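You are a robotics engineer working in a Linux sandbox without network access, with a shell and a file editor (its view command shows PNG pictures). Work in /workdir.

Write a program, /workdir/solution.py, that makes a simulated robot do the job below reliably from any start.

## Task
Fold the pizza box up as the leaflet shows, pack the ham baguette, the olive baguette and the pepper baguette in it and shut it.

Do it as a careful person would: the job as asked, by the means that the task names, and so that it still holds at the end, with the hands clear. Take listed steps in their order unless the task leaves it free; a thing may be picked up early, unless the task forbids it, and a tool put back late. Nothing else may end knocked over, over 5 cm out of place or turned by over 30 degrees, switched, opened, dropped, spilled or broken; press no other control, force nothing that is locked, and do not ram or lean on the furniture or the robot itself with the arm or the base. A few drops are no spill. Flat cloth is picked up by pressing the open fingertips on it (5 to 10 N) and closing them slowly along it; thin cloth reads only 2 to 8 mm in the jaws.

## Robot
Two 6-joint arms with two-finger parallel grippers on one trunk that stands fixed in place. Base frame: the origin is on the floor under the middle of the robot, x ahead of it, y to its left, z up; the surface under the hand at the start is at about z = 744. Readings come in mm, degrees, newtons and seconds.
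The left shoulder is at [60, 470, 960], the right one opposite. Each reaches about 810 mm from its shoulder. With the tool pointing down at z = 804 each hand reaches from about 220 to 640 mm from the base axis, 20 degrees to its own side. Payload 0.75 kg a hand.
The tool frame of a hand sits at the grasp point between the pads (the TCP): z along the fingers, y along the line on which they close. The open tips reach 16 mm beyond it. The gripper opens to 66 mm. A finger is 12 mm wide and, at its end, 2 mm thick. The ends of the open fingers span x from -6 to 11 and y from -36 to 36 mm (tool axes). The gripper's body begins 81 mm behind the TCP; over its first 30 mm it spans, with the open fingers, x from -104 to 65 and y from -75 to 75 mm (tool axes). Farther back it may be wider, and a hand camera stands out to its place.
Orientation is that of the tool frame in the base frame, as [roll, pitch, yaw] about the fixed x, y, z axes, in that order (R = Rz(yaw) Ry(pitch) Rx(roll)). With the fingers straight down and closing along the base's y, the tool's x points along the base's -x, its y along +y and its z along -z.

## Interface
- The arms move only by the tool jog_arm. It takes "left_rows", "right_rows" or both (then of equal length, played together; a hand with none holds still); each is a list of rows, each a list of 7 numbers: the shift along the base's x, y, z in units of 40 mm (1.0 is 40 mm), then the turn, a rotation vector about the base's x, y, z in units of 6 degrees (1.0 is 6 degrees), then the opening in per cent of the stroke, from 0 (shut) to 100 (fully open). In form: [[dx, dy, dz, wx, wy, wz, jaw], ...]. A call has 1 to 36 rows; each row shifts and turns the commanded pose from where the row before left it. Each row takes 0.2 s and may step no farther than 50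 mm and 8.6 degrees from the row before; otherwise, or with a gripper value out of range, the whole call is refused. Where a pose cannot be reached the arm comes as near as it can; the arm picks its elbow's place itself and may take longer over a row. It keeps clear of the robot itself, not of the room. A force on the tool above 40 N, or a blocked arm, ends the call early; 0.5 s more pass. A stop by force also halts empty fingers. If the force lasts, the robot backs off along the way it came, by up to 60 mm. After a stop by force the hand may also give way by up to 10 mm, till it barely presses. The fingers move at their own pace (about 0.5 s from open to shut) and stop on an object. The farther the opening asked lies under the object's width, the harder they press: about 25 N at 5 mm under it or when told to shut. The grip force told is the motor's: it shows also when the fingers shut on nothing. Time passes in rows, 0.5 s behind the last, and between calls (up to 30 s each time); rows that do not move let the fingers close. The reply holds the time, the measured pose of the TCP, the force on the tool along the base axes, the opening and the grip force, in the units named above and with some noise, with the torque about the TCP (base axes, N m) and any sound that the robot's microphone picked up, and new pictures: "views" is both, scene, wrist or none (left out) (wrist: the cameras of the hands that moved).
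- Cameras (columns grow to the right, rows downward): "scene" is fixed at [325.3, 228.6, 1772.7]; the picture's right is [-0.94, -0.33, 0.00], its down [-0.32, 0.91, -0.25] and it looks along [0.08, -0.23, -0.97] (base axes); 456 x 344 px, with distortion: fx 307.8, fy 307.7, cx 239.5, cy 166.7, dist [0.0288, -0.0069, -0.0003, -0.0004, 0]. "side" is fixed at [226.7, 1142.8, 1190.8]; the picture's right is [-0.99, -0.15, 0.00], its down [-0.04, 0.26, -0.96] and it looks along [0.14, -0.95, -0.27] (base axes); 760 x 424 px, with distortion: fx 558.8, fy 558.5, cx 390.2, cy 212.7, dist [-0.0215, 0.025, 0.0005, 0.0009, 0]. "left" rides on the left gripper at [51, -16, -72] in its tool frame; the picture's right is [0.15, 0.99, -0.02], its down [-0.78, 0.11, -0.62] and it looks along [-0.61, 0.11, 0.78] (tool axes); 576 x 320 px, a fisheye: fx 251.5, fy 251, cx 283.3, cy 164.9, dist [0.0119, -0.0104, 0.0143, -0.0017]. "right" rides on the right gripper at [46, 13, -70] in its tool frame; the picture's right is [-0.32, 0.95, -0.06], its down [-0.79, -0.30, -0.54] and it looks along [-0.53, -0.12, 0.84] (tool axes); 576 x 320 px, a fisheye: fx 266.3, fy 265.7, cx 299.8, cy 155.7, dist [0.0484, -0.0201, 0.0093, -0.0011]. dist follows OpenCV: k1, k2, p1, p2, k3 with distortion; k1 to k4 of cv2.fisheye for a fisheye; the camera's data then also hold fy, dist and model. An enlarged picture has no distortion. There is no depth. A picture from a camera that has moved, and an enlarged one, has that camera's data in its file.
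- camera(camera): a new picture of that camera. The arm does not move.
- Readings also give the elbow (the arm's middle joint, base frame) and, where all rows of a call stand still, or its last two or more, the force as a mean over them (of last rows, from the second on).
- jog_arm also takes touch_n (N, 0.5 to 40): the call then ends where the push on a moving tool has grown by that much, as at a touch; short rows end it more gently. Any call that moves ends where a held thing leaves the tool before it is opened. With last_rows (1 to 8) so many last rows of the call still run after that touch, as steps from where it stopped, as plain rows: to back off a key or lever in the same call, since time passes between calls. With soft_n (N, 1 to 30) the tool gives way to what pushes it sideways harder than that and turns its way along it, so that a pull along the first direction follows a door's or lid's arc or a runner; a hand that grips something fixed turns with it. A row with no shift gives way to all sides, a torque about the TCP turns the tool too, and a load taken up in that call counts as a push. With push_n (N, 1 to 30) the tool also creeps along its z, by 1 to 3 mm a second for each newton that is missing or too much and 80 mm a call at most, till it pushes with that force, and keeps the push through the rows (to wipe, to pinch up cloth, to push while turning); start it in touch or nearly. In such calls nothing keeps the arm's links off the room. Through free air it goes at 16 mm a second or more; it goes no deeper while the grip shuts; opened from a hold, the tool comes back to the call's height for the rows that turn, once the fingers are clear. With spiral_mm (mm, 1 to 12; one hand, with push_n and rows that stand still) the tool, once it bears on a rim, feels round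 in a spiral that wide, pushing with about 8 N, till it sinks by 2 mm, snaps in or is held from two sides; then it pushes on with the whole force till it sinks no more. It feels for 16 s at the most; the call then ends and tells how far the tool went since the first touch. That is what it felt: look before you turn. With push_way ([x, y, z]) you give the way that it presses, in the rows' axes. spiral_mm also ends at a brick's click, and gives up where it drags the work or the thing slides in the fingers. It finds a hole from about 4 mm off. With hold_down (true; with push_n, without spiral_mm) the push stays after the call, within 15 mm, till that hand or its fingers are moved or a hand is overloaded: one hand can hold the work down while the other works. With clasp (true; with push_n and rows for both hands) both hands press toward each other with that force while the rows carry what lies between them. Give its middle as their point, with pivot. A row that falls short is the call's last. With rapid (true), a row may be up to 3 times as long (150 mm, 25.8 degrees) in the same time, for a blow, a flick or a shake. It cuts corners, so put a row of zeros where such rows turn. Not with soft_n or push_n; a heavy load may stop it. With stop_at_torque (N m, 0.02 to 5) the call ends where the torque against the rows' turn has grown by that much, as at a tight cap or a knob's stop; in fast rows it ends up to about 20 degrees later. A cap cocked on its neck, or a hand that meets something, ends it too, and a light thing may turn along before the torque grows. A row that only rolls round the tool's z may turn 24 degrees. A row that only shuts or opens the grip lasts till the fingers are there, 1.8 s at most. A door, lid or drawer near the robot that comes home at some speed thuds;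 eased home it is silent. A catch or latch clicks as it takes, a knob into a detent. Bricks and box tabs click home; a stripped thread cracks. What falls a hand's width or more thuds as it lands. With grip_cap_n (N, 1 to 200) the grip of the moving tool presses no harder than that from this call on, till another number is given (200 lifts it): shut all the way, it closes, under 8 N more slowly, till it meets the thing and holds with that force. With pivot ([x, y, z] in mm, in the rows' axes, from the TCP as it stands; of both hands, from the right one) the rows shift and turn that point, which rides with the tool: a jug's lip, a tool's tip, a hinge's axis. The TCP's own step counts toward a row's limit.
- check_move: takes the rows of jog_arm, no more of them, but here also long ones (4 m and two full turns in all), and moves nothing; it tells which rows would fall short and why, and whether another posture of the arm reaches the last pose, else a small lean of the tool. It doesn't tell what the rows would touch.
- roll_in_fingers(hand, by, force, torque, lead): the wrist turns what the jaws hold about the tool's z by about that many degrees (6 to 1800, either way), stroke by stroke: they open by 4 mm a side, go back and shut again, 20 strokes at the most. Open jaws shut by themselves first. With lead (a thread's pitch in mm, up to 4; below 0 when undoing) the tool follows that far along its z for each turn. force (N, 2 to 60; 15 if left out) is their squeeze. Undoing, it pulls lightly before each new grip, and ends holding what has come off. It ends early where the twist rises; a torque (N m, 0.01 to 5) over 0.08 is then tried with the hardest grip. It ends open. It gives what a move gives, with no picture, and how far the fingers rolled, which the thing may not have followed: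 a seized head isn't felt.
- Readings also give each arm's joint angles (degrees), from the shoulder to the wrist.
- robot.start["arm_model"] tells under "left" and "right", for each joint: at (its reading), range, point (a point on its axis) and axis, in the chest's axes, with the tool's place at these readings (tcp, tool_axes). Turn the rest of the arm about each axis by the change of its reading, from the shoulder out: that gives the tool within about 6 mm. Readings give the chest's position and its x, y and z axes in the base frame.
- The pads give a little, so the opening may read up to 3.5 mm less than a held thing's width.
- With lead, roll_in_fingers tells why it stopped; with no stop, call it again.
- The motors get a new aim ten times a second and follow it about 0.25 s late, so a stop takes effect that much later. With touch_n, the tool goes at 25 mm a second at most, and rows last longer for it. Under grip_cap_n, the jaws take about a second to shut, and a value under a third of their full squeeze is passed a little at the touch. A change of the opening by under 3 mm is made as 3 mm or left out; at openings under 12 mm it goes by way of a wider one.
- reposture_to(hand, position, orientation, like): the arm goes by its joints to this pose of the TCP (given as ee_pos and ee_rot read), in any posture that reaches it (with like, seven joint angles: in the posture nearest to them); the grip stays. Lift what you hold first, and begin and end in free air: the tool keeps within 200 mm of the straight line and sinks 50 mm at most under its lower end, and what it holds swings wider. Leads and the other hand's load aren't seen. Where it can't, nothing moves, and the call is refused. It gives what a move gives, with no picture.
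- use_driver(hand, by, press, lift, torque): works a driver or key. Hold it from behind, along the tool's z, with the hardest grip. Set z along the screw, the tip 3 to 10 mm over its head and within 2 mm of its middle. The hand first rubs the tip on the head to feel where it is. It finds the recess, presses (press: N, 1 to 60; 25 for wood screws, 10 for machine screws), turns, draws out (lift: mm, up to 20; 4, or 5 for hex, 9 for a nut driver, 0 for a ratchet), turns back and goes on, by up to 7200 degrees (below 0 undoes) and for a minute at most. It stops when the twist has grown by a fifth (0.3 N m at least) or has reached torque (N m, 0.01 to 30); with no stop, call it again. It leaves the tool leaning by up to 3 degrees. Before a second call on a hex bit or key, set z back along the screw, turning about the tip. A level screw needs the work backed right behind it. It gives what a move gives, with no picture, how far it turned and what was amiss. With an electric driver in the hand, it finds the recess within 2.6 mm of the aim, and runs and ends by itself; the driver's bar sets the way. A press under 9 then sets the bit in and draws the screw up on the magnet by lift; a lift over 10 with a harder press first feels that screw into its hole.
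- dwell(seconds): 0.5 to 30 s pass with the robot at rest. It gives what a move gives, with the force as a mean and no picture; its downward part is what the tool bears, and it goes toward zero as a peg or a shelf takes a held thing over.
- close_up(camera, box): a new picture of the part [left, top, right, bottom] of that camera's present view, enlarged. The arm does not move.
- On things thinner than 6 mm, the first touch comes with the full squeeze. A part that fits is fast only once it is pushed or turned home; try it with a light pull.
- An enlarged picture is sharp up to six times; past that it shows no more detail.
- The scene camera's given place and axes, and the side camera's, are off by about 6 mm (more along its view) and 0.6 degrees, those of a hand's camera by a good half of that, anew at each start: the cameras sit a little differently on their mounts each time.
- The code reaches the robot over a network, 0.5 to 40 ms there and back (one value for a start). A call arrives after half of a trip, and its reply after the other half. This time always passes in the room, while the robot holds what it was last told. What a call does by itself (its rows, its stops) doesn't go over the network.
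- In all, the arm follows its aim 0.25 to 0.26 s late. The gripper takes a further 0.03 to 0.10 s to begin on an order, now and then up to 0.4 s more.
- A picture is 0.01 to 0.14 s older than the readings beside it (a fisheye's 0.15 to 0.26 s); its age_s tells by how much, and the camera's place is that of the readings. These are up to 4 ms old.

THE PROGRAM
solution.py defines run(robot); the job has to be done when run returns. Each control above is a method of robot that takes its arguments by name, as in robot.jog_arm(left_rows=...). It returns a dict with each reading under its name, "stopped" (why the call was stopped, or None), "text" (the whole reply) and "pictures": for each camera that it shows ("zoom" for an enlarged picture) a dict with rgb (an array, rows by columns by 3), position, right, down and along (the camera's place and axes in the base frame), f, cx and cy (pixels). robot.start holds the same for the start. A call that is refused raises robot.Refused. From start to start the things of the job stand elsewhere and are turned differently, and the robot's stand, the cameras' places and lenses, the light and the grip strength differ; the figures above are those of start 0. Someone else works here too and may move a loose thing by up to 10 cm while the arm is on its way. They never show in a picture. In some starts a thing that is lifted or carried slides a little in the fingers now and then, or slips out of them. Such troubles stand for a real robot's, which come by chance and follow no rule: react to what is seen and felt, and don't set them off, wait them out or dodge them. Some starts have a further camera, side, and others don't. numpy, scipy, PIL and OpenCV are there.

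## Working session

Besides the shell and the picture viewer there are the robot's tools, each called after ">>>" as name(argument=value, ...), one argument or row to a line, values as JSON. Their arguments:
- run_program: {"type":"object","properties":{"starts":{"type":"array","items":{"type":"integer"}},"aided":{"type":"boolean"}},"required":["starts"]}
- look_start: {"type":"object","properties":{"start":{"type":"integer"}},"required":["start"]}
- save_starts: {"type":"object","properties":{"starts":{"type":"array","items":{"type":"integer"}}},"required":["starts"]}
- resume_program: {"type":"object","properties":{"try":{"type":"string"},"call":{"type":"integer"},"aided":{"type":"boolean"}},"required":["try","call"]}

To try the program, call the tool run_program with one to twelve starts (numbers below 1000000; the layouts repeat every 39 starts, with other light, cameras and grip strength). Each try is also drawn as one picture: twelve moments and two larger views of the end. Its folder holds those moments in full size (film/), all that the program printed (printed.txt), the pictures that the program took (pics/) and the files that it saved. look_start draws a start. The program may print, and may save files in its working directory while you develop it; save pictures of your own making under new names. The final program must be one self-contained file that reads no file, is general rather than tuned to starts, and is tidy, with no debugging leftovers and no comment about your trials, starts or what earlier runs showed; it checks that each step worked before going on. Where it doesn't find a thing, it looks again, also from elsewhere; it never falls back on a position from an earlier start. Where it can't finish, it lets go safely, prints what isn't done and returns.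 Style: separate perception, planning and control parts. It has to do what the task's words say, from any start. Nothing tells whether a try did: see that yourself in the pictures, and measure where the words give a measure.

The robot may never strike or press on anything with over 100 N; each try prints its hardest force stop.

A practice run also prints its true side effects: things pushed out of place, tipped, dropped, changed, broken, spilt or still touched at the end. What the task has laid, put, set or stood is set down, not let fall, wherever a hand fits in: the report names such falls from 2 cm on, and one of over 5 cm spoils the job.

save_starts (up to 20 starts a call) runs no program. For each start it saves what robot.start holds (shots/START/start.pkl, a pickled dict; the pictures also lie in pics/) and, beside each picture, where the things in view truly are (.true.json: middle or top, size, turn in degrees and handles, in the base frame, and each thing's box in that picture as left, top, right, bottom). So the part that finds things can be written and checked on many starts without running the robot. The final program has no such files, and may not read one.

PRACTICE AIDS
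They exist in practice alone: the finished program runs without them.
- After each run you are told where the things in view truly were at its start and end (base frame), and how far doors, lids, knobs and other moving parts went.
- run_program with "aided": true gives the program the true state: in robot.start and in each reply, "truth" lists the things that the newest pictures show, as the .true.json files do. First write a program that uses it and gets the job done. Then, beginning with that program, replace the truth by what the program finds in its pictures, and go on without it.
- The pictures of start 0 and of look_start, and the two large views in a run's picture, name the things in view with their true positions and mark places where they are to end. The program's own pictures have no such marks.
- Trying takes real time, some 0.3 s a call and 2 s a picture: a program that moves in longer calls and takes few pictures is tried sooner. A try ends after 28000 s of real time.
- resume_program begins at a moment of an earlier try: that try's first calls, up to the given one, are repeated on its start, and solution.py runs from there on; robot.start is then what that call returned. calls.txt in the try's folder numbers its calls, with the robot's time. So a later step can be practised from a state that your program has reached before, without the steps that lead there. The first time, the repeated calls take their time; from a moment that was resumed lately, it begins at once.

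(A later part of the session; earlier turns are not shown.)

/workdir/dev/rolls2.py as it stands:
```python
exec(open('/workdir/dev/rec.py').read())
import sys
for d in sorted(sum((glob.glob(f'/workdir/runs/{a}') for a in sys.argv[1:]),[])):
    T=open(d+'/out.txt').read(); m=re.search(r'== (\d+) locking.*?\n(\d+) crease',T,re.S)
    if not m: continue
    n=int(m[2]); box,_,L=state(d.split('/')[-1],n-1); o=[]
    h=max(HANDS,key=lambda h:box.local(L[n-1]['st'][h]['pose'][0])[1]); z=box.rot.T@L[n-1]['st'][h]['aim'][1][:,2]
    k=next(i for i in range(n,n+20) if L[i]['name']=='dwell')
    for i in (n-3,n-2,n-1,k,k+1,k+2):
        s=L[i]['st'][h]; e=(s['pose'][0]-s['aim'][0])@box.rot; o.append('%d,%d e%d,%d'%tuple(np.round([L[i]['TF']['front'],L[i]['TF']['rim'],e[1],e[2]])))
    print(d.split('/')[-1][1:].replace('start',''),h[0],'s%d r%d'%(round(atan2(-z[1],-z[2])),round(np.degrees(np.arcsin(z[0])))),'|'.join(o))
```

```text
truly, at the start (base frame, mm): pizza box middle [474.0, -59.0, 750.0], turned -179.0 degrees; ham baguette middle [341.0, 307.0, 762.0], turned 111.0 degrees; pizza box inside top [474.0, -61.0, 752.0], turned -179.0 degrees; olive baguette middle [422.0, 304.0, 762.0], turned -58.0 degrees; pepper baguette middle [489.0, 321.0, 762.0], turned -73.0 degrees; baking tray middle [412.0, 316.0, 754.0], turned -94.0 degrees; pizza box right side middle [358.0, -62.0, 750.0], turned to 0.0 degrees (shut 90.0, open 0.0); pizza box right front ear middle [355.0, 61.0, 750.0], turned to -0.0 degrees (shut 90.0, open 0.0); pizza box right back ear middle [361.0, -182.0, 750.0], turned to 0.0 degrees (shut 90.0, open 0.0); pizza box front wall middle [471.0, 62.0, 750.0], turned to -0.0 degrees (shut 90.0, open 0.0); pizza box wall top middle [470.0, 89.0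, 750.0], turned to -0.0 degrees (shut 90.0, open 0.0); pizza box inner wall middle [469.0, 116.0, 750.0], turned to 0.0 degrees (shut 90.0, open 0.0); pizza box back wall middle [477.0, -180.0, 750.0], turned to -0.0 degrees (shut 90.0, open 0.0); pizza box right lid wing middle [374.0, -301.0, 750.0], turned to 0.0 degrees (shut 90.0, open 0.0); pizza box left side middle [589.0, -56.0, 750.0], turned to 0.0 degrees (shut 90.0, open 0.0); pizza box left front ear middle [586.0, 66.0, 750.0], turned to -0.0 degrees (shut 90.0, open 0.0)
truly, at the end (base frame, mm): pizza box middle [480.0, 105.0, 750.0], turned -167.0 degrees; ham baguette middle [469.0, 161.0, 762.0], turned -167.0 degrees; pizza box inside top [481.0, 103.0, 752.0], turned -167.0 degrees; olive baguette middle [482.0, 106.0, 762.0], turned 12.0 degrees; pepper baguette middle [494.0, 47.0, 762.0], turned 14.0 degrees; baking tray middle [409.0, 316.0, 754.0], turned -94.0 degrees; pizza box wall top middle [459.0, 196.0, 799.0], turned to 80.9 degrees (shut 90.0, open 0.0); pizza box front wall middle [458.0, 199.0, 775.0], turned to 89.5 degrees (shut 90.0, open 0.0); pizza box inner wall middle [460.0, 192.0, 776.0], turned to 98.2 degrees (shut 90.0, open 0.0); pizza box lid flap middle [461.0, 188.0, 778.0], turned to 86.9 degrees (shut 90.0, open 0.0); pizza box right front ear middle [398.0, 181.0, 775.0], turned to 89.6 degrees (shut 90.0, open 0.0); pizza box left front ear middle [520.0, 210.0, 775.0], turned to 89.6 degrees (shut 90.0, open 0.0); pizza box lid middle [482.0, 98.0, 798.0], turned to 92.8 degrees (shut 90.0, open 0.0); pizza box right lid wing middle [399.0, 81.0, 779.0], turned to 96.1 degrees (shut 90.0, open 0.0); pizza box right side middle [391.0, 84.0, 775.0], turned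 to 89.7 degrees (shut 90.0, open 0.0); pizza box left lid wing middle [565.0, 121.0, 779.0], turned to 92.6 degrees (shut 90.0, open 0.0)
truly, parts that move: pizza box right side turns from 90 (shut) to 0 (open) degrees: 0 at the start, 0 to 148.2 on the way, 89.7 at the end; pizza box right front ear turns from 90 (shut) to 0 (open) degrees: -0 at the start, -34.4 to 136 on the way, 89.6 at the end; pizza box right back ear turns from 90 (shut) to 0 (open) degrees: 0 at the start, -34.3 to 147.4 on the way, 89.4 at the end; pizza box front wall turns from 90 (shut) to 0 (open) degrees: -0 at the start, -0 to 90.8 on the way, 89.5 at the end; pizza box wall top turns from 90 (shut) to 0 (open) degrees: -0 at the start, -0 to 97.7 on the way, 80.9 at the end; pizza box inner wall turns from 90 (shut) to 0 (open) degrees: 0 at the start, 0 to 109.4 on the way, 98.2 at the end; pizza box back wall turns from 90 (shut) to 0 (open) degrees: -0 at the start, -0.7 to 90.5 on the way, 87.4 at the end; pizza box right lid wing turns from 90 (shut) to 0 (open) degrees: 0 at the start, 0 to 162.1 on the way, 96.1 at the end

start 36: the program ran to its end; ended at 979 s after 578 calls; force stops 0; side effects: none; picture: runs/062_start36/film.png
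truly, at the start (base frame, mm): pizza box middle [300.0, -171.0, 743.0], turned 174.0 degrees; ham baguette middle [313.0, 345.0, 756.0], turned 16.0 degrees; pizza box inside top [300.0, -173.0, 745.0], turned 174.0 degrees; olive baguette middle [311.0, 266.0, 756.0], turned -11.0 degrees; pepper baguette middle [329.0, 173.0, 756.0], turned -18.0 degrees; baking tray middle [323.0, 253.0, 747.0], turned 179.0 degrees; pizza box front wall middle [313.0, -51.0, 743.0], turned to -0.0 degrees (shut 90.0, open 0.0); pizza box wall top middle [316.0, -24.0, 743.0], turned to -0.0 degrees (shut 90.0, open 0.0); pizza box left front ear middle [428.0, -61.0, 743.0], turned to -0.0 degrees (shut 90.0, open 0.0); pizza box inner wall middle [318.0, 3.0, 743.0], turned to 0.0 degrees (shut 90.0, open 0.0); pizza box left side middle [415.0, -183.0, 743.0], turned to 0.0 degrees (shut 90.0, open 0.0); pizza box right front ear middle [198.0, -37.0, 743.0], turned to -0.0 degrees (shut 90.0, open 0.0); pizza box right side middle [185.0, -159.0, 743.0], turned to 0.0 degrees (shut 90.0, open 0.0); pizza box back wall middle [288.0, -291.0, 743.0], turned to -0.0 degrees (shut 90.0, open 0.0); pizza box left back ear middle [403.0, -302.0, 743.0], turned to 0.0 degrees (shut 90.0, open 0.0); leaflet middle [635.0, -170.0, 874.0], turned -104.0 degrees
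truly, at the end (base frame, mm): pizza box middle [350.0, -21.0, 743.0], turned 168.0 degrees; ham baguette middle [368.0, 33.0, 755.0], turned -11.0 degrees; pizza box inside top [350.0, -22.0, 745.0], turned 168.0 degrees; olive baguette middle [347.0, -22.0, 755.0], turned -12.0 degrees; pepper baguette middle [334.0, -82.0, 755.0], turned -13.0 degrees; baking tray middle [323.0, 253.0, 747.0], turned 178.0 degrees; leaflet middle [635.0, -170.0, 874.0], turned -104.0 degrees; pizza box left back ear middle [394.0, -126.0, 768.0], turned to 89.5 degrees (shut 90.0, open 0.0); pizza box back wall middle [330.0, -115.0, 767.0], turned to 89.2 degrees (shut 90.0, open 0.0); pizza box wall top middle [369.0, 71.0, 792.0], turned to 80.3 degrees (shut 90.0, open 0.0); pizza box front wall middle [370.0, 74.0, 767.0], turned to 89.5 degrees (shut 90.0, open 0.0); pizza box right front ear middle [308.0, 84.0, 768.0], turned to 89.6 degrees (shut 90.0, open 0.0); pizza box inner wall middle [369.0, 67.0, 769.0], turned to 98.7 degrees (shut 90.0, open 0.0); pizza box lid flap middle [368.0, 63.0, 771.0], turned to 89.1 degrees (shut 90.0, open 0.0); pizza box left front ear middle [431.0, 58.0, 768.0], turned to 89.6 degrees (shut 90.0, open 0.0); pizza box left lid wing middle [433.0, -41.0, 772.0], turned to 93.8 degrees (shut 90.0, open 0.0)
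truly, parts that move: pizza box front wall turns from 90 (shut) to 0 (open) degrees: -0 at the start, -0 to 91.3 on the way, 89.5 at the end; pizza box wall top turns from 90 (shut) to 0 (open) degrees: -0 at the start, -0 to 97.8 on the way, 80.3 at the end; pizza box left front ear turns from 90 (shut) to 0 (open) degrees: -0 at the start, -68.3 to 144.3 on the way, 89.6 at the end; pizza box inner wall turns from 90 (shut) to 0 (open) degrees: 0 at the start, 0 to 109.7 on the way, 98.7 at the end; pizza box left side turns from 90 (shut) to 0 (open) degrees: 0 at the start, 0 to 157.8 on the way, 89.1 at the end; pizza box right front ear turns from 90 (shut) to 0 (open) degrees: -0 at the start, -26.1 to 129.1 on the way, 89.6 at the end; pizza box right side turns from 90 (shut) to 0 (open) degrees: 0 at the start, 0 to 145.5 on the way, 89.4 at the end; pizza box back wall turns from 90 (shut) to 0 (open) degrees: -0 at the start, -0.4 to 90.5 on the way, 89.2 at the end

start 38: the program ran to its end; ended at 1036 s after 586 calls; force stops 0; side effects: none; picture: runs/062_start38/film.png
truly, at the start (base frame, mm): pizza box middle [353.0, -135.0, 737.0], turned 172.0 degrees; ham baguette middle [527.0, 249.0, 750.0], turned 20.0 degrees; pizza box inside top [353.0, -137.0, 739.0], turned 172.0 degrees; olive baguette middle [358.0, 278.0, 750.0], turned -89.0 degrees; pepper baguette middle [428.0, 255.0, 750.0], turned 73.0 degrees; baking tray middle [447.0, 263.0, 741.0], turned -108.0 degrees; pizza box right front ear middle [255.0, 2.0, 737.0], turned to -0.0 degrees (shut 90.0, open 0.0); pizza box right side middle [239.0, -120.0, 737.0], turned to 0.0 degrees (shut 90.0, open 0.0); pizza box front wall middle [370.0,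 -16.0, 737.0], turned to -0.0 degrees (shut 90.0, open 0.0); pizza box wall top middle [373.0, 11.0, 737.0], turned to -0.0 degrees (shut 90.0, open 0.0); pizza box inner wall middle [377.0, 38.0, 737.0], turned to 0.0 degrees (shut 90.0, open 0.0); pizza box right back ear middle [222.0, -239.0, 737.0], turned to 0.0 degrees (shut 90.0, open 0.0); pizza box left front ear middle [484.0, -30.0, 737.0], turned to -0.0 degrees (shut 90.0, open 0.0); pizza box left side middle [468.0, -151.0, 737.0], turned to 0.0 degrees (shut 90.0, open 0.0); pizza box back wall middle [337.0, -255.0, 737.0], turned to -0.0 degrees (shut 90.0, open 0.0); pizza box left back ear middle [451.0, -270.0, 737.0], turned to 0.0 degrees (shut 90.0, open 0.0)
truly, at the end (base frame, mm): pizza box middle [336.0, -18.0, 737.0], turned -170.0 degrees; ham baguette middle [333.0, 31.0, 750.0], turned 10.0 degrees; pizza box inside top [336.0, -20.0, 739.0], turned -170.0 degrees; olive baguette middle [330.0, -21.0, 750.0], turned -170.0 degrees; pepper baguette middle [351.0, -82.0, 750.0], turned 11.0 degrees; baking tray middle [447.0, 263.0, 741.0], turned -108.0 degrees; pizza box back wall middle [352.0, -113.0, 762.0], turned to 89.8 degrees (shut 90.0, open 0.0); pizza box left back ear middle [415.0, -99.0, 762.0], turned to 89.6 degrees (shut 90.0, open 0.0); pizza box right back ear middle [287.0, -121.0, 762.0], turned to 89.6 degrees (shut 90.0, open 0.0); pizza box left front ear middle [382.0, 84.0, 762.0], turned to 89.6 degrees (shut 90.0, open 0.0); pizza box wall top middle [320.0, 74.0, 786.0], turned to 80.5 degrees (shut 90.0, open 0.0); leaflet middle [683.0, -144.0, 869.0], turned -91.0 degrees; pizza box front wall middle [319.0, 77.0, 762.0], turned to 89.5 degrees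 (shut 90.0, open 0.0); pizza box inner wall middle [321.0, 70.0, 763.0], turned to 98.5 degrees (shut 90.0, open 0.0); pizza box lid flap middle [321.0, 67.0, 762.0], turned to 88.9 degrees (shut 90.0, open 0.0)
truly, parts that move: pizza box right front ear turns from 90 (shut) to 0 (open) degrees: -0 at the start, -48.6 to 133.2 on the way, 89.6 at the end; pizza box right side turns from 90 (shut) to 0 (open) degrees: 0 at the start, 0 to 151.9 on the way, 89.3 at the end; pizza box front wall turns from 90 (shut) to 0 (open) degrees: -0 at the start, -0 to 91 on the way, 89.5 at the end; pizza box wall top turns from 90 (shut) to 0 (open) degrees: -0 at the start, -0 to 97.9 on the way, 80.5 at the end; pizza box inner wall turns from 90 (shut) to 0 (open) degrees: 0 at the start, 0 to 109.2 on the way, 98.5 at the end; pizza box right back ear turns from 90 (shut) to 0 (open) degrees: 0 at the start, -48.6 to 146.4 on the way, 89.6 at the end; pizza box left front ear turns from 90 (shut) to 0 (open) degrees: -0 at the start, -44.1 to 139.5 on the way, 89.6 at the end; pizza box left side turns from 90 (shut) to 0 (open) degrees: 0 at the start, 0 to 150.9 on the way, 89.3 at the end
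```

```bash
cd /workdir && ./sum '062*' | cut -c1-330
```

```text
062_start10 DONE
062_start17
  [280 raising back wall] #295r the forc; !stopped in row 6 (right hand): the force on ; #323r the forc; !stopped in row 6 (right hand): the force on ; #351r the forc; !stopped in row 6 (right hand): the force on ;
  [459 creasing wings] near wing 66/77(6); !a pose is out of reach;
  [649 packing ham] !stopped in row 8 (left hand): the held thing;
  [707 shutting box] !the right hand is held up; NOT DONE (it does not come right).
062_start28
  [415 creasing wings] near wing 78/92(6); DONE
062_start29
  [52 raising sides] far 163/92(5); 116:s67/154; !the box is not as it was;
  [387 creasing wings] near wing 78/113(32); near wing 80/118(28); DONE
062_start30
  [52 raising sides] #107l the forc; !stopped in row 25 (left hand): the force on ;
  [213 locking front wall] !the left hand is held up; inner 97/2(4); !the left hand is held up; #371l the forc; !stopped in row 4 (left hand): the force on t; 378:s0/196; rim 87/35(5); inner 90/67(6); near front ear 104/86(4); NOT DONE (it does not come right).
062_start31
  [51 raising sides] #110l the forc; !stopped in row 14 (left hand): the force on ; near 26/9(6);
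  [243 locking front wall] !the left hand is held up; inner 97/65(4); far front ear 100/87(4); NOT DONE (it does not come right).
062_start33
  [365 creasing wings] near wing 73/89(4); DONE
062_start35
  [116 turning front ears] near front ear 90/79(5);
  [378 creasing wings] near wing 80/92(5); near wing 75/97(4); DONE
062_start36
  [377 creasing wings] near wing 71/112(26); DONE
062_start38
  [388 creasing wings] near wing 69/124(16); DONE
062_start60
  [291 raising back wall] #302r the forc; !stopped in row 6 (right hand): the force on ; #326r the forc; !stopped in row 6 (right hand): the force on ; DONE
062_start65
  [389 creasing wings] near wing 71/111(23); near wing 71/109(28); near wing 71/110(31); near wing 82/92(6);
  [504 turning flap] near wing 80/92(7);
  [567 packing pepper] !the jaws have missed it; DONE
```

```bash
cd /workdir && wc -l src/*.py && ./py dev/rolls2.py '062*' 2>&1 | tail -40
```

```text
   189 src/a_kin.py
   132 src/b_box.py
   574 src/c_see.py
   393 src/d_stroke.py
   305 src/e_plan.py
   252 src/f_ctl.py
   372 src/g_job.py
  2217 total
62_10 l s28 r24 91,72 e-3,0|91,98 e-3,-5|90,97 e-4,-4|90,97 e-3,-3|89,98 e1,-6|90,98 e2,-2
62_17 l s28 r-12 84,78 e-2,-1|82,93 e0,-4|82,94 e1,-4|82,94 e1,-4|84,93 e3,-3|88,97 e2,-3
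62_28 l s36 r12 90,77 e-3,-1|89,97 e-1,-5|89,98 e-1,-5|89,98 e-1,-5|90,97 e3,-5|90,98 e2,-1
62_29 l s20 r-12 88,77 e-2,-1|87,97 e-1,-5|87,97 e-1,-4|87,98 e-1,-4|89,97 e3,-3|89,98 e1,0
62_30 l s20 r0 91,66 e-3,3|91,72 e-4,4|90,74 e-4,4|87,90 e-2,0|91,88 e3,2|91,88 e0,13
62_31 l s28 r24 91,66 e-4,2|91,76 e-3,3|90,97 e-3,0|90,98 e-3,0|91,98 e3,0|91,99 e2,7
62_33 l s36 r-12 84,73 e-1,-1|80,93 e1,-5|80,94 e2,-6|80,94 e2,-6|90,93 e2,-5|90,98 e1,0
62_35 l s36 r-12 91,61 e-2,2|87,92 e-1,-4|87,97 e0,-4|87,97 e0,-4|87,97 e3,-3|88,98 e1,0
62_36 l s36 r12 91,58 e-2,2|89,86 e-2,-2|87,96 e0,-4|87,96 e0,-4|87,98 e-1,-5|88,98 e0,-2
62_38 l s28 r0 90,69 e-3,1|86,96 e0,-4|86,96 e0,-4|87,96 e0,-4|90,96 e3,-4|89,98 e2,0
62_60 l s28 r-12 90,73 e-3,-2|89,95 e-2,-6|87,98 e0,-6|87,98 e0,-6|90,96 e2,-5|90,99 e1,-1
62_65 l s28 r12 90,68 e-3,1|88,95 e-2,-4|87,98 e-1,-4|87,98 e-1,-4|87,98 e3,-3|88,98 e2,1
```

```bash
cd /workdir && cat src/g_job.py
```

```text
# ======================================================================================
# The job
# ======================================================================================

HOLD = 22.0
GENTLE_GRIP = 4.0
TRIES = 8
SLOTS = {"ham": 52.0, "olive": -4.0, "pepper": -60.0}
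LOCKED = {"far": 90, "near": 90, "far front ear": 90, "near front ear": 90, "front": 90, "rim": 80, "inner": 99}
SHUT = {"back": 89, "lid": 91, "flap": 87, "far wing": 90, "near wing": 90, "far back ear": 90, "near back ear": 90}


class Job:
    def __init__(self, robot):
        self.rig = Rig(robot)
        self.eyes = Eyes(self.rig)
        self.room, self.on_table, self.surveyed = None, [], False
        self.loaves, self.packed, self.covered = {}, set(), False
        self.tries = 0  # how many tries the present step has had
        self.whim = 0.0  # how far chance may sway the choice of a stroke
        self.berth = 0.0  # how many mm more than usual the hands keep apart
        self.brush = 0.0  # by how many mm loose things may be brushed, where there is no other way

    @property
    def box(self):
        return self.eyes.tracker.box

    # ---- looking

    def survey(self):
        """Find the blank and the other things, and learn the cameras' colours and the arms' errors from the blank."""
        eyes = self.eyes
        first = [eyes.view(hand, self.rig.robot.start["pictures"][hand]) for hand in HANDS if not self.room]
        self.look_round()
        for view in (eyes.take("scene"), *first):
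            if eyes.update([view]):
                eyes.learn_colours(view)
        for views in self.looks_at([self.box.at(0, y) for y in (-230, -80, 70)], 5):
            eyes.learn_colours(views[-1])
        self.on_table, self.loaves = [], {}
        self.look_round()
        self.surveyed = True

    def looks_at(self, targets, count):
        """Look at targets from so many places with each hand, giving the views from one place after another."""
        for hand, arm in self.rig.arms.items():
            for q in most_varied(viewpoints(arm.chain, self.room, self.box, targets, (90, 170)), arm.q, count):
                with suppress(NoWay, NotSeen):
                    self.go({hand: q})
                    yield self.look([hand])

    def look(self, hands=HANDS):
        self.rig.call("dwell", seconds=0.5)
        views = [self.eyes.box_view(), *map(self.eyes.take, hands)]
        if not self.eyes.update(views):
            raise NotSeen("the box is not as it was")
        return views

    def look_round(self):
        """Swing the arms aside and find everything, wherever it may be."""
        eyes = self.eyes
        for outwards in (15, 35, -5):
            if self.room:
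                self.go({hand: parked(hand, outwards) for hand in HANDS})
            else:
                self.rig.swing(outwards)
            if (eyes.tracker and eyes.update([eyes.box_view()])) or eyes.find_box():
                expected = {name: self.box.at(0, SLOTS[name]) if name in self.packed else loaf
                            for name, loaf in self.loaves.items()}
                found = eyes.find_room(expected, 0 if self.covered else len(SLOTS))
                if found:
                    return self.furnish(*found)
        raise Trouble("the box, the leaflet and the three baguettes are not all in sight")

    def furnish(self, leaflet, tray, loaves):
        """Make the planner's room from the things found. The table reaches at least as far as things lay on it."""
        def block(pose, size, slanted=False):
            return upright_block(vec(*pose[:2], self.box.origin[2]), pose[3], size - self.brush * vec(2, 2, 0), slanted)

        outside = [loaf for loaf in loaves.values() if np.abs(self.box.local(loaf[:3])).max() > 96]
        self.on_table = self.on_table or [self.box.surface(), posed(rectangle(tray[1]), tray[0]),
                                          posed(rectangle(LEAFLET)[[0, 2]], leaflet)]
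        self.loaves = loaves
        self.room = Room([*platform_blocks(self.box.origin[2]), block(leaflet, LEAFLET, slanted=True)],
                         [block(*tray), *(block(loaf, LOAF + 12 * UP) for loaf in outside)],
                         hull_block(np.concatenate(self.on_table)))

    def inspect(self):
        """Measure the creases that were worked on, looking from elsewhere till the first of them shows clearly."""
        eyes, seen = self.eyes, []
        if self.covered:
            seen += [views[-1] for views in self.looks_at([self.box.at(0, 80, 45)], 2)]
            self.go({})
        views = self.look()
        if eyes.unsure:
            name, seen = next(iter(eyes.unsure)), seen + views
            middle = self.box.place(name, PANELS[name][3].mean(0))
            others = self.looks_at([middle], 3)
            while name not in eyes.find_folds(seen, eyes.unsure) and (more := next(others, None)):
                views = more
                seen += more
            eyes.unsure = {}
            eyes.update(views)

    def recover(self):
        """After any trouble: draw the hands back, and see how things stand."""
        self.rig.let_go(*(arm for arm in self.rig.arms.values() if arm.at_work))
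        self.look_round()
        if self.eyes.unsure:
            self.inspect()

    # ---- getting ready for a stroke

    def go(self, goals):
        """Take hands to their goals; one that has none keeps out of the way."""
        self.rig.travel(self.room, self.box, {hand: goals.get(hand, parked(hand)) for hand in HANDS})

    def plan(self, choose):
        """The plan that `choose` makes with a planner; the box is first slid elsewhere if that helps much."""
        def best(places):
            return choose(Planner(self.rig.chains, self.room, self.box, places, self.whim, self.berth))

        for good_enough in (3.2, 5, 8, 12, np.inf):
            here, elsewhere = best(None), Plan()
            if here.cost <= good_enough:
                break
            self.look_round()
            for too_dear, fineness, nudge in ((0, 1, 0), (6, 3, 0), (18, 3, 22)):
                if min(here, elsewhere).cost > too_dear:
                    elsewhere = min(elsewhere, best(places_within_sliding(self.box, self.room, fineness, nudge)))
            if not elsewhere.cost < min(here.cost - 0.5, 0.85 * here.cost):
                break
            self.slide(elsewhere.box)
            if self.room.clearance(self.box.surface()).min() < 0:
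                self.look_round()
        if not np.isfinite(here.cost):
            self.brush = min(self.brush + 5, 20)
            raise Trouble("the hands find no room")
        return here

    def slide(self, goal):
        """Slide the box over the table, by a wall or, while it is flat, under two fingertips."""
        def stages(box):
            return [Box(box.origin + t * (goal.origin - box.origin) * (1, 1, 0), box.yaw + t * (goal.yaw - box.yaw), box.folds)
                    for t in np.linspace(0, 1, 4)]

        hand, hold = Planner(self.rig.chains, self.room, self.box, dict.fromkeys(stages(self.box), 0.0), self.whim).for_sliding()
        self.go({hand: lifted(in_base_frame(hold.keys, self.box)[0], 45)})
        self.look([hand])
        arm, keys = self.rig.arms[hand], [in_base_frame(hold.keys, stage)[0] for stage in stages(self.box)]
        if self.box.standing():
            self.rig.follow(arm, [keys[0], *(replace(key, gap=0.0, step=10) for key in keys)])
        else:
            self.rig.press(arm, keys[0], 16)
            pull = arm.push + 7 * unit(keys[-1].tip - keys[0].tip)
            self.rig.follow(arm, [lifted(key, arm.aim.tip[2] - key.tip[2], push=pull, step=6) for key in keys])
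        self.rig.let_go(arm)
        self.eyes.tracker.assume(Tracker.PLACE, (*goal.origin[:2], goal.yaw), (10, 10, 4))
        self.look([hand])

    # ---- folding

    def fold(self, make_strokes, make_holds, panels):
        """Fold whichever of the panels is the easiest to get at, while the other hand holds the box."""
        plan = self.plan(lambda planner: min(planner.with_holder(make_strokes(self.box.at_origin(), panel), make_holds)
                                             for panel in panels))
        worker, holder = (self.rig.arms[hand] for hand in plan.hands)
        keys, (hold,) = (in_base_frame(stroke.keys, self.box) for stroke in plan.strokes)
        self.go({holder.name: lifted(hold, 45), worker.name: keys[0]})
        self.look()
        keys, (hold,) = (in_base_frame(stroke.keys, self.box) for stroke in plan.strokes)
        if not self.rig.allows({holder: [replace(hold, push=-HOLD * UP)], worker: keys}):
            self.berth += 8
            raise Trouble("the arms would be in each other's way")
        if hold.mark == "grip":
            grip = replace(hold, gap=0.0)
            self.rig.follow(holder, [hold, grip, grip, grip, replace(grip, push=-12 * UP)])
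        else:
            self.rig.press(holder, hold, HOLD)
        self.eyes.expect(plan.strokes[0])
        self.run_keys(worker, keys, holder)
        self.rig.let_go(holder)
        self.inspect()

    def run_keys(self, worker, keys, holder):
        """Go through keys, halting at marked ones: to take up where a touch was, to set a crease, to seat the tabs."""
        placed, done, shift, sink = [], 0, np.zeros(3), 0.0
        for key in keys:
            level = key.push * (1, 1, 0)
            placed.append(replace(key, tip=key.tip + shift - sink * np.linalg.norm(level) * UP))
            if key.mark or key is keys[-1]:
                self.rig.follow(worker, placed[done:], holder)
                for passed in placed[done:]:
                    self.eyes.tracker.assume_folds(passed.folds)
                done = len(placed)
                self.note(key, worker)
                if key.mark != "edge" and np.linalg.norm(worker.pose[0] - placed[-1].tip) > 15:
                    raise Trouble(f"the {worker.name} hand is held up")
            if key.mark == "edge":
                sink = self.keep_down(worker, holder, *placed[-2:]) / np.linalg.norm(level)
                if unit(level) @ (worker.pose[0] - key.tip) > 11:
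                    raise Trouble("the finger has missed the edge")
            if key.mark in ("table", "edge"):
                way = UP if key.mark == "table" else unit(level)
                shift += way * np.clip(way @ (worker.pose[0] - placed[-1].tip), -8, 7)
            if key.mark in ("bend", "crease"):
                self.rig.reach(worker)
            if key.mark in ("crease", "set"):
                self.rig.call("dwell", seconds=5)
            if key.mark == "tabs":
                self.seat_tabs(worker, holder)

    def keep_down(self, worker, holder, beside, against):
        """If a fingertip rides up as it pushes on an edge, set it on again and aim lower; returns how much lower."""
        depth = 0.0
        for _ in range(3):
            rise = worker.pose[0][2] - against.tip[2]
            if rise > 1:
                depth += rise + 1
                self.rig.follow(worker, [lifted(beside, 5), beside, replace(against, tip=against.tip - depth * UP)], holder)
        return depth

    def seat_tabs(self, worker, holder):
        """Squeeze the double wall shut, then hold it lightly so that the tabs can drop into their slots."""
        grip = worker.aim
        for _ in range(3):
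            for push in ((0, 0, 5), (0, 6, 5), (0, 12, 5), (0, 12, -8), (0, 18, 5)):
                if worker.width > 10:
                    self.rig.follow(worker, [replace(grip, push=self.box.rot @ push)] * 4, holder)
                    self.note(replace(grip, mark="tabs"), worker)
            for squeeze, tilt in ((10, 0), (9, 4), (7, 4), (7, 0), (6, 6)):
                if self.rig.clicks < 2:
                    key = replace(grip, rot=turn(tilt * self.box.rot[:, 0]) @ grip.rot, push=-8 * UP)
                    self.rig.follow(worker, [key] * 10, holder, grip_cap_n=squeeze)
                    self.note(replace(grip, mark="tabs"), worker)
            self.rig.follow(worker, [lifted(grip, 0, gap=16.0)], holder, grip_cap_n=200)
            if self.rig.clicks >= 2:
                self.eyes.tracker.locked, self.eyes.unsure = LOCKED, {}
                return

    # ---- packing

    def lies_packed(self, name):
        x, y, _ = self.box.local(posed(loaf_outline(*LOAF[:2]), self.loaves[name])).T
        return np.abs(x).max() < 80 and y.max() < 88 and np.abs(y - SLOTS[name]).max() < LOAF[1] / 2 + 14

    def pack(self, name):
        """Lay a baguette in its place in the box; it is put back if the box has gone meanwhile."""
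        plan = self.plan(lambda planner: planner.for_packing(self.loaves[name], SLOTS[name]))
        (hand,), (stroke,), loaf = plan.hands, plan.strokes, self.loaves[name]
        arm, (hover, *keys, _, _) = self.rig.arms[hand], in_base_frame(stroke.keys, plan.box)
        self.go({hand: hover})
        self.rig.call("dwell", seconds=0.5)
        seen = self.eyes.find_loaf(hand, loaf)
        if seen is None:
            raise Trouble("it is not where it was")
        rot = rz(seen[3] - loaf[3])
        keys[:3] = [replace(key, tip=seen[:3] + rot @ (key.tip - loaf[:3]), rot=rot @ key.rot) for key in keys[:3]]
        way = [replace(key, gap=0.0) for key in keys[1:]]
        self.rig.follow(arm, keys[:2])
        for ease in (0, 3, 6):
            if arm.width > 54:
                self.rig.follow(arm, [lifted(way[0], ease, step=25)] * 3, grip_cap_n=GENTLE_GRIP)
        self.note(way[0], arm)
        if not 25 < arm.width < 56:
            raise Trouble("the jaws have missed it")
        self.rig.follow(arm, way[1:], carrying=True)
        try:
            self.look([hand])
        except Trouble:
            self.rig.follow(arm, way[::-1], carrying=True)
            raise
        above, down, away = in_base_frame(stroke.keys[-3:], self.box)
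        self.rig.follow(arm, [replace(above, gap=0.0), lifted(down, -2, gap=0.0, step=6)], carrying=True)
        self.note(down, arm)
        loose = replace(arm.aim, gap=arm.width + 10)
        self.rig.follow(arm, [loose, loose, loose, replace(away, gap=loose.gap)])
        self.packed.add(name)
        self.look_round()

    # ---- shutting

    def is_shut(self):
        return not self.eyes.unsure and self.box.folds["back"] + self.box.folds["lid"] > 173.5

    def shut(self):
        """The hands take turns: each goes on till it holds the box or the lid for the other."""
        def go_on(arm, keys):
            count = [*(key.mark for key in keys), "over"].index("over") + 1
            self.run_keys(arm, keys[:count], left if arm is right else right)
            del keys[:count]

        left, right = self.rig.arms.values()
        parts = stop_strokes(), swing_strokes(self.box.at_origin()), tuck_strokes(self.box.at_origin())
        plan = self.plan(lambda planner: planner.in_turn(parts, ("left", "right", "left")))
        self.go({hand: in_base_frame(stroke.keys, self.box)[0] for hand, stroke in zip(HANDS, plan.strokes)})
        self.look()
        stop, swing, tuck = (in_base_frame(stroke.keys, self.box) for stroke in plan.strokes)
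        self.eyes.expect(*plan.strokes[1:])
        self.covered = True
        for arm, keys in ((left, stop), (right, swing), (left, stop)):
            go_on(arm, keys)
        self.rig.travel(self.room, self.box, {"left": tuck.pop(0)})
        for arm, keys in ((left, tuck), (right, swing), (left, tuck), (right, swing)):
            go_on(arm, keys)
        self.eyes.tracker.assume_folds(SHUT)
        self.inspect()

    # ---- the steps

    def steps(self):
        """What is to be done, in order: each step's name, a test of whether it is done, and a try at it."""
        def folding(name, make_strokes, panels, enough, make_holds=hold_strokes):
            def left():
                return [panel for panel in panels if self.box.folds[panel] < enough - self.tries]

            return name, lambda: not left(), lambda: self.fold(make_strokes, make_holds, left())

        def packing(name):
            return f"packing the {name} baguette", lambda: self.lies_packed(name), lambda: self.pack(name)

        return [("finding the things", lambda: self.surveyed, self.survey),
                folding("raising the sides", side_strokes, ("near", "far"), 72),
                folding("turning the front ears in", ear_strokes, ("near front ear", "far front ear"), 56),
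                folding("raising the front wall", front_strokes, ("front",), 25),
                ("locking the front wall", lambda: self.eyes.tracker.locked, lambda: self.fold(roll_strokes, side_holds, ["inner"])),
                folding("turning the back ears in", ear_strokes, ("near back ear", "far back ear"), 84, light_holds),
                folding("raising the back wall", back_strokes, ("back",), 22),
                folding("turning the wings in", wing_strokes, ("near wing", "far wing"), 47),
                folding("creasing the wings", pinch_strokes, ("near wing", "far wing"), 86),
                folding("turning the flap in", flap_strokes, ("flap",), 38),
                *map(packing, SLOTS),
                ("shutting the box", self.is_shut, self.shut)]

    def achieve(self, name, done, attempt):
        """Try at a step till it is seen to be done; later tries differ from the first ones."""
        upset, self.berth, self.brush = False, 0.0, 0.0
        for self.tries in range(TRIES + 1):
            try:
                if upset:
                    self.recover()
                self.whim, upset = 1.0 * (upset or self.tries > 1), False
                if done():
                    return
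                if self.tries < TRIES:
                    attempt()
            except (Trouble, ValueError, cv2.error, self.rig.robot.Refused) as trouble:
                print(f"Trouble in {name}: {trouble}")
                upset = True
        raise Trouble("it does not come right")

    def give_up(self):
        """Let go and draw back, as far as that can be done."""
        with suppress(Trouble, self.rig.robot.Refused):
            self.rig.let_go(*(arm for arm in self.rig.arms.values() if arm.at_work))
            if self.room:
                self.go({})


def run(robot):
    job = Job(robot)
    steps = job.steps()
    try:
        while steps:
            job.achieve(*steps[0])
            del steps[0]
        print("The box is folded, packed and shut.")
    except (Trouble, robot.Refused) as trouble:
        print(f"Not done: {', '.join(name for name, _, _ in steps)} ({trouble}).")
        job.give_up()
```

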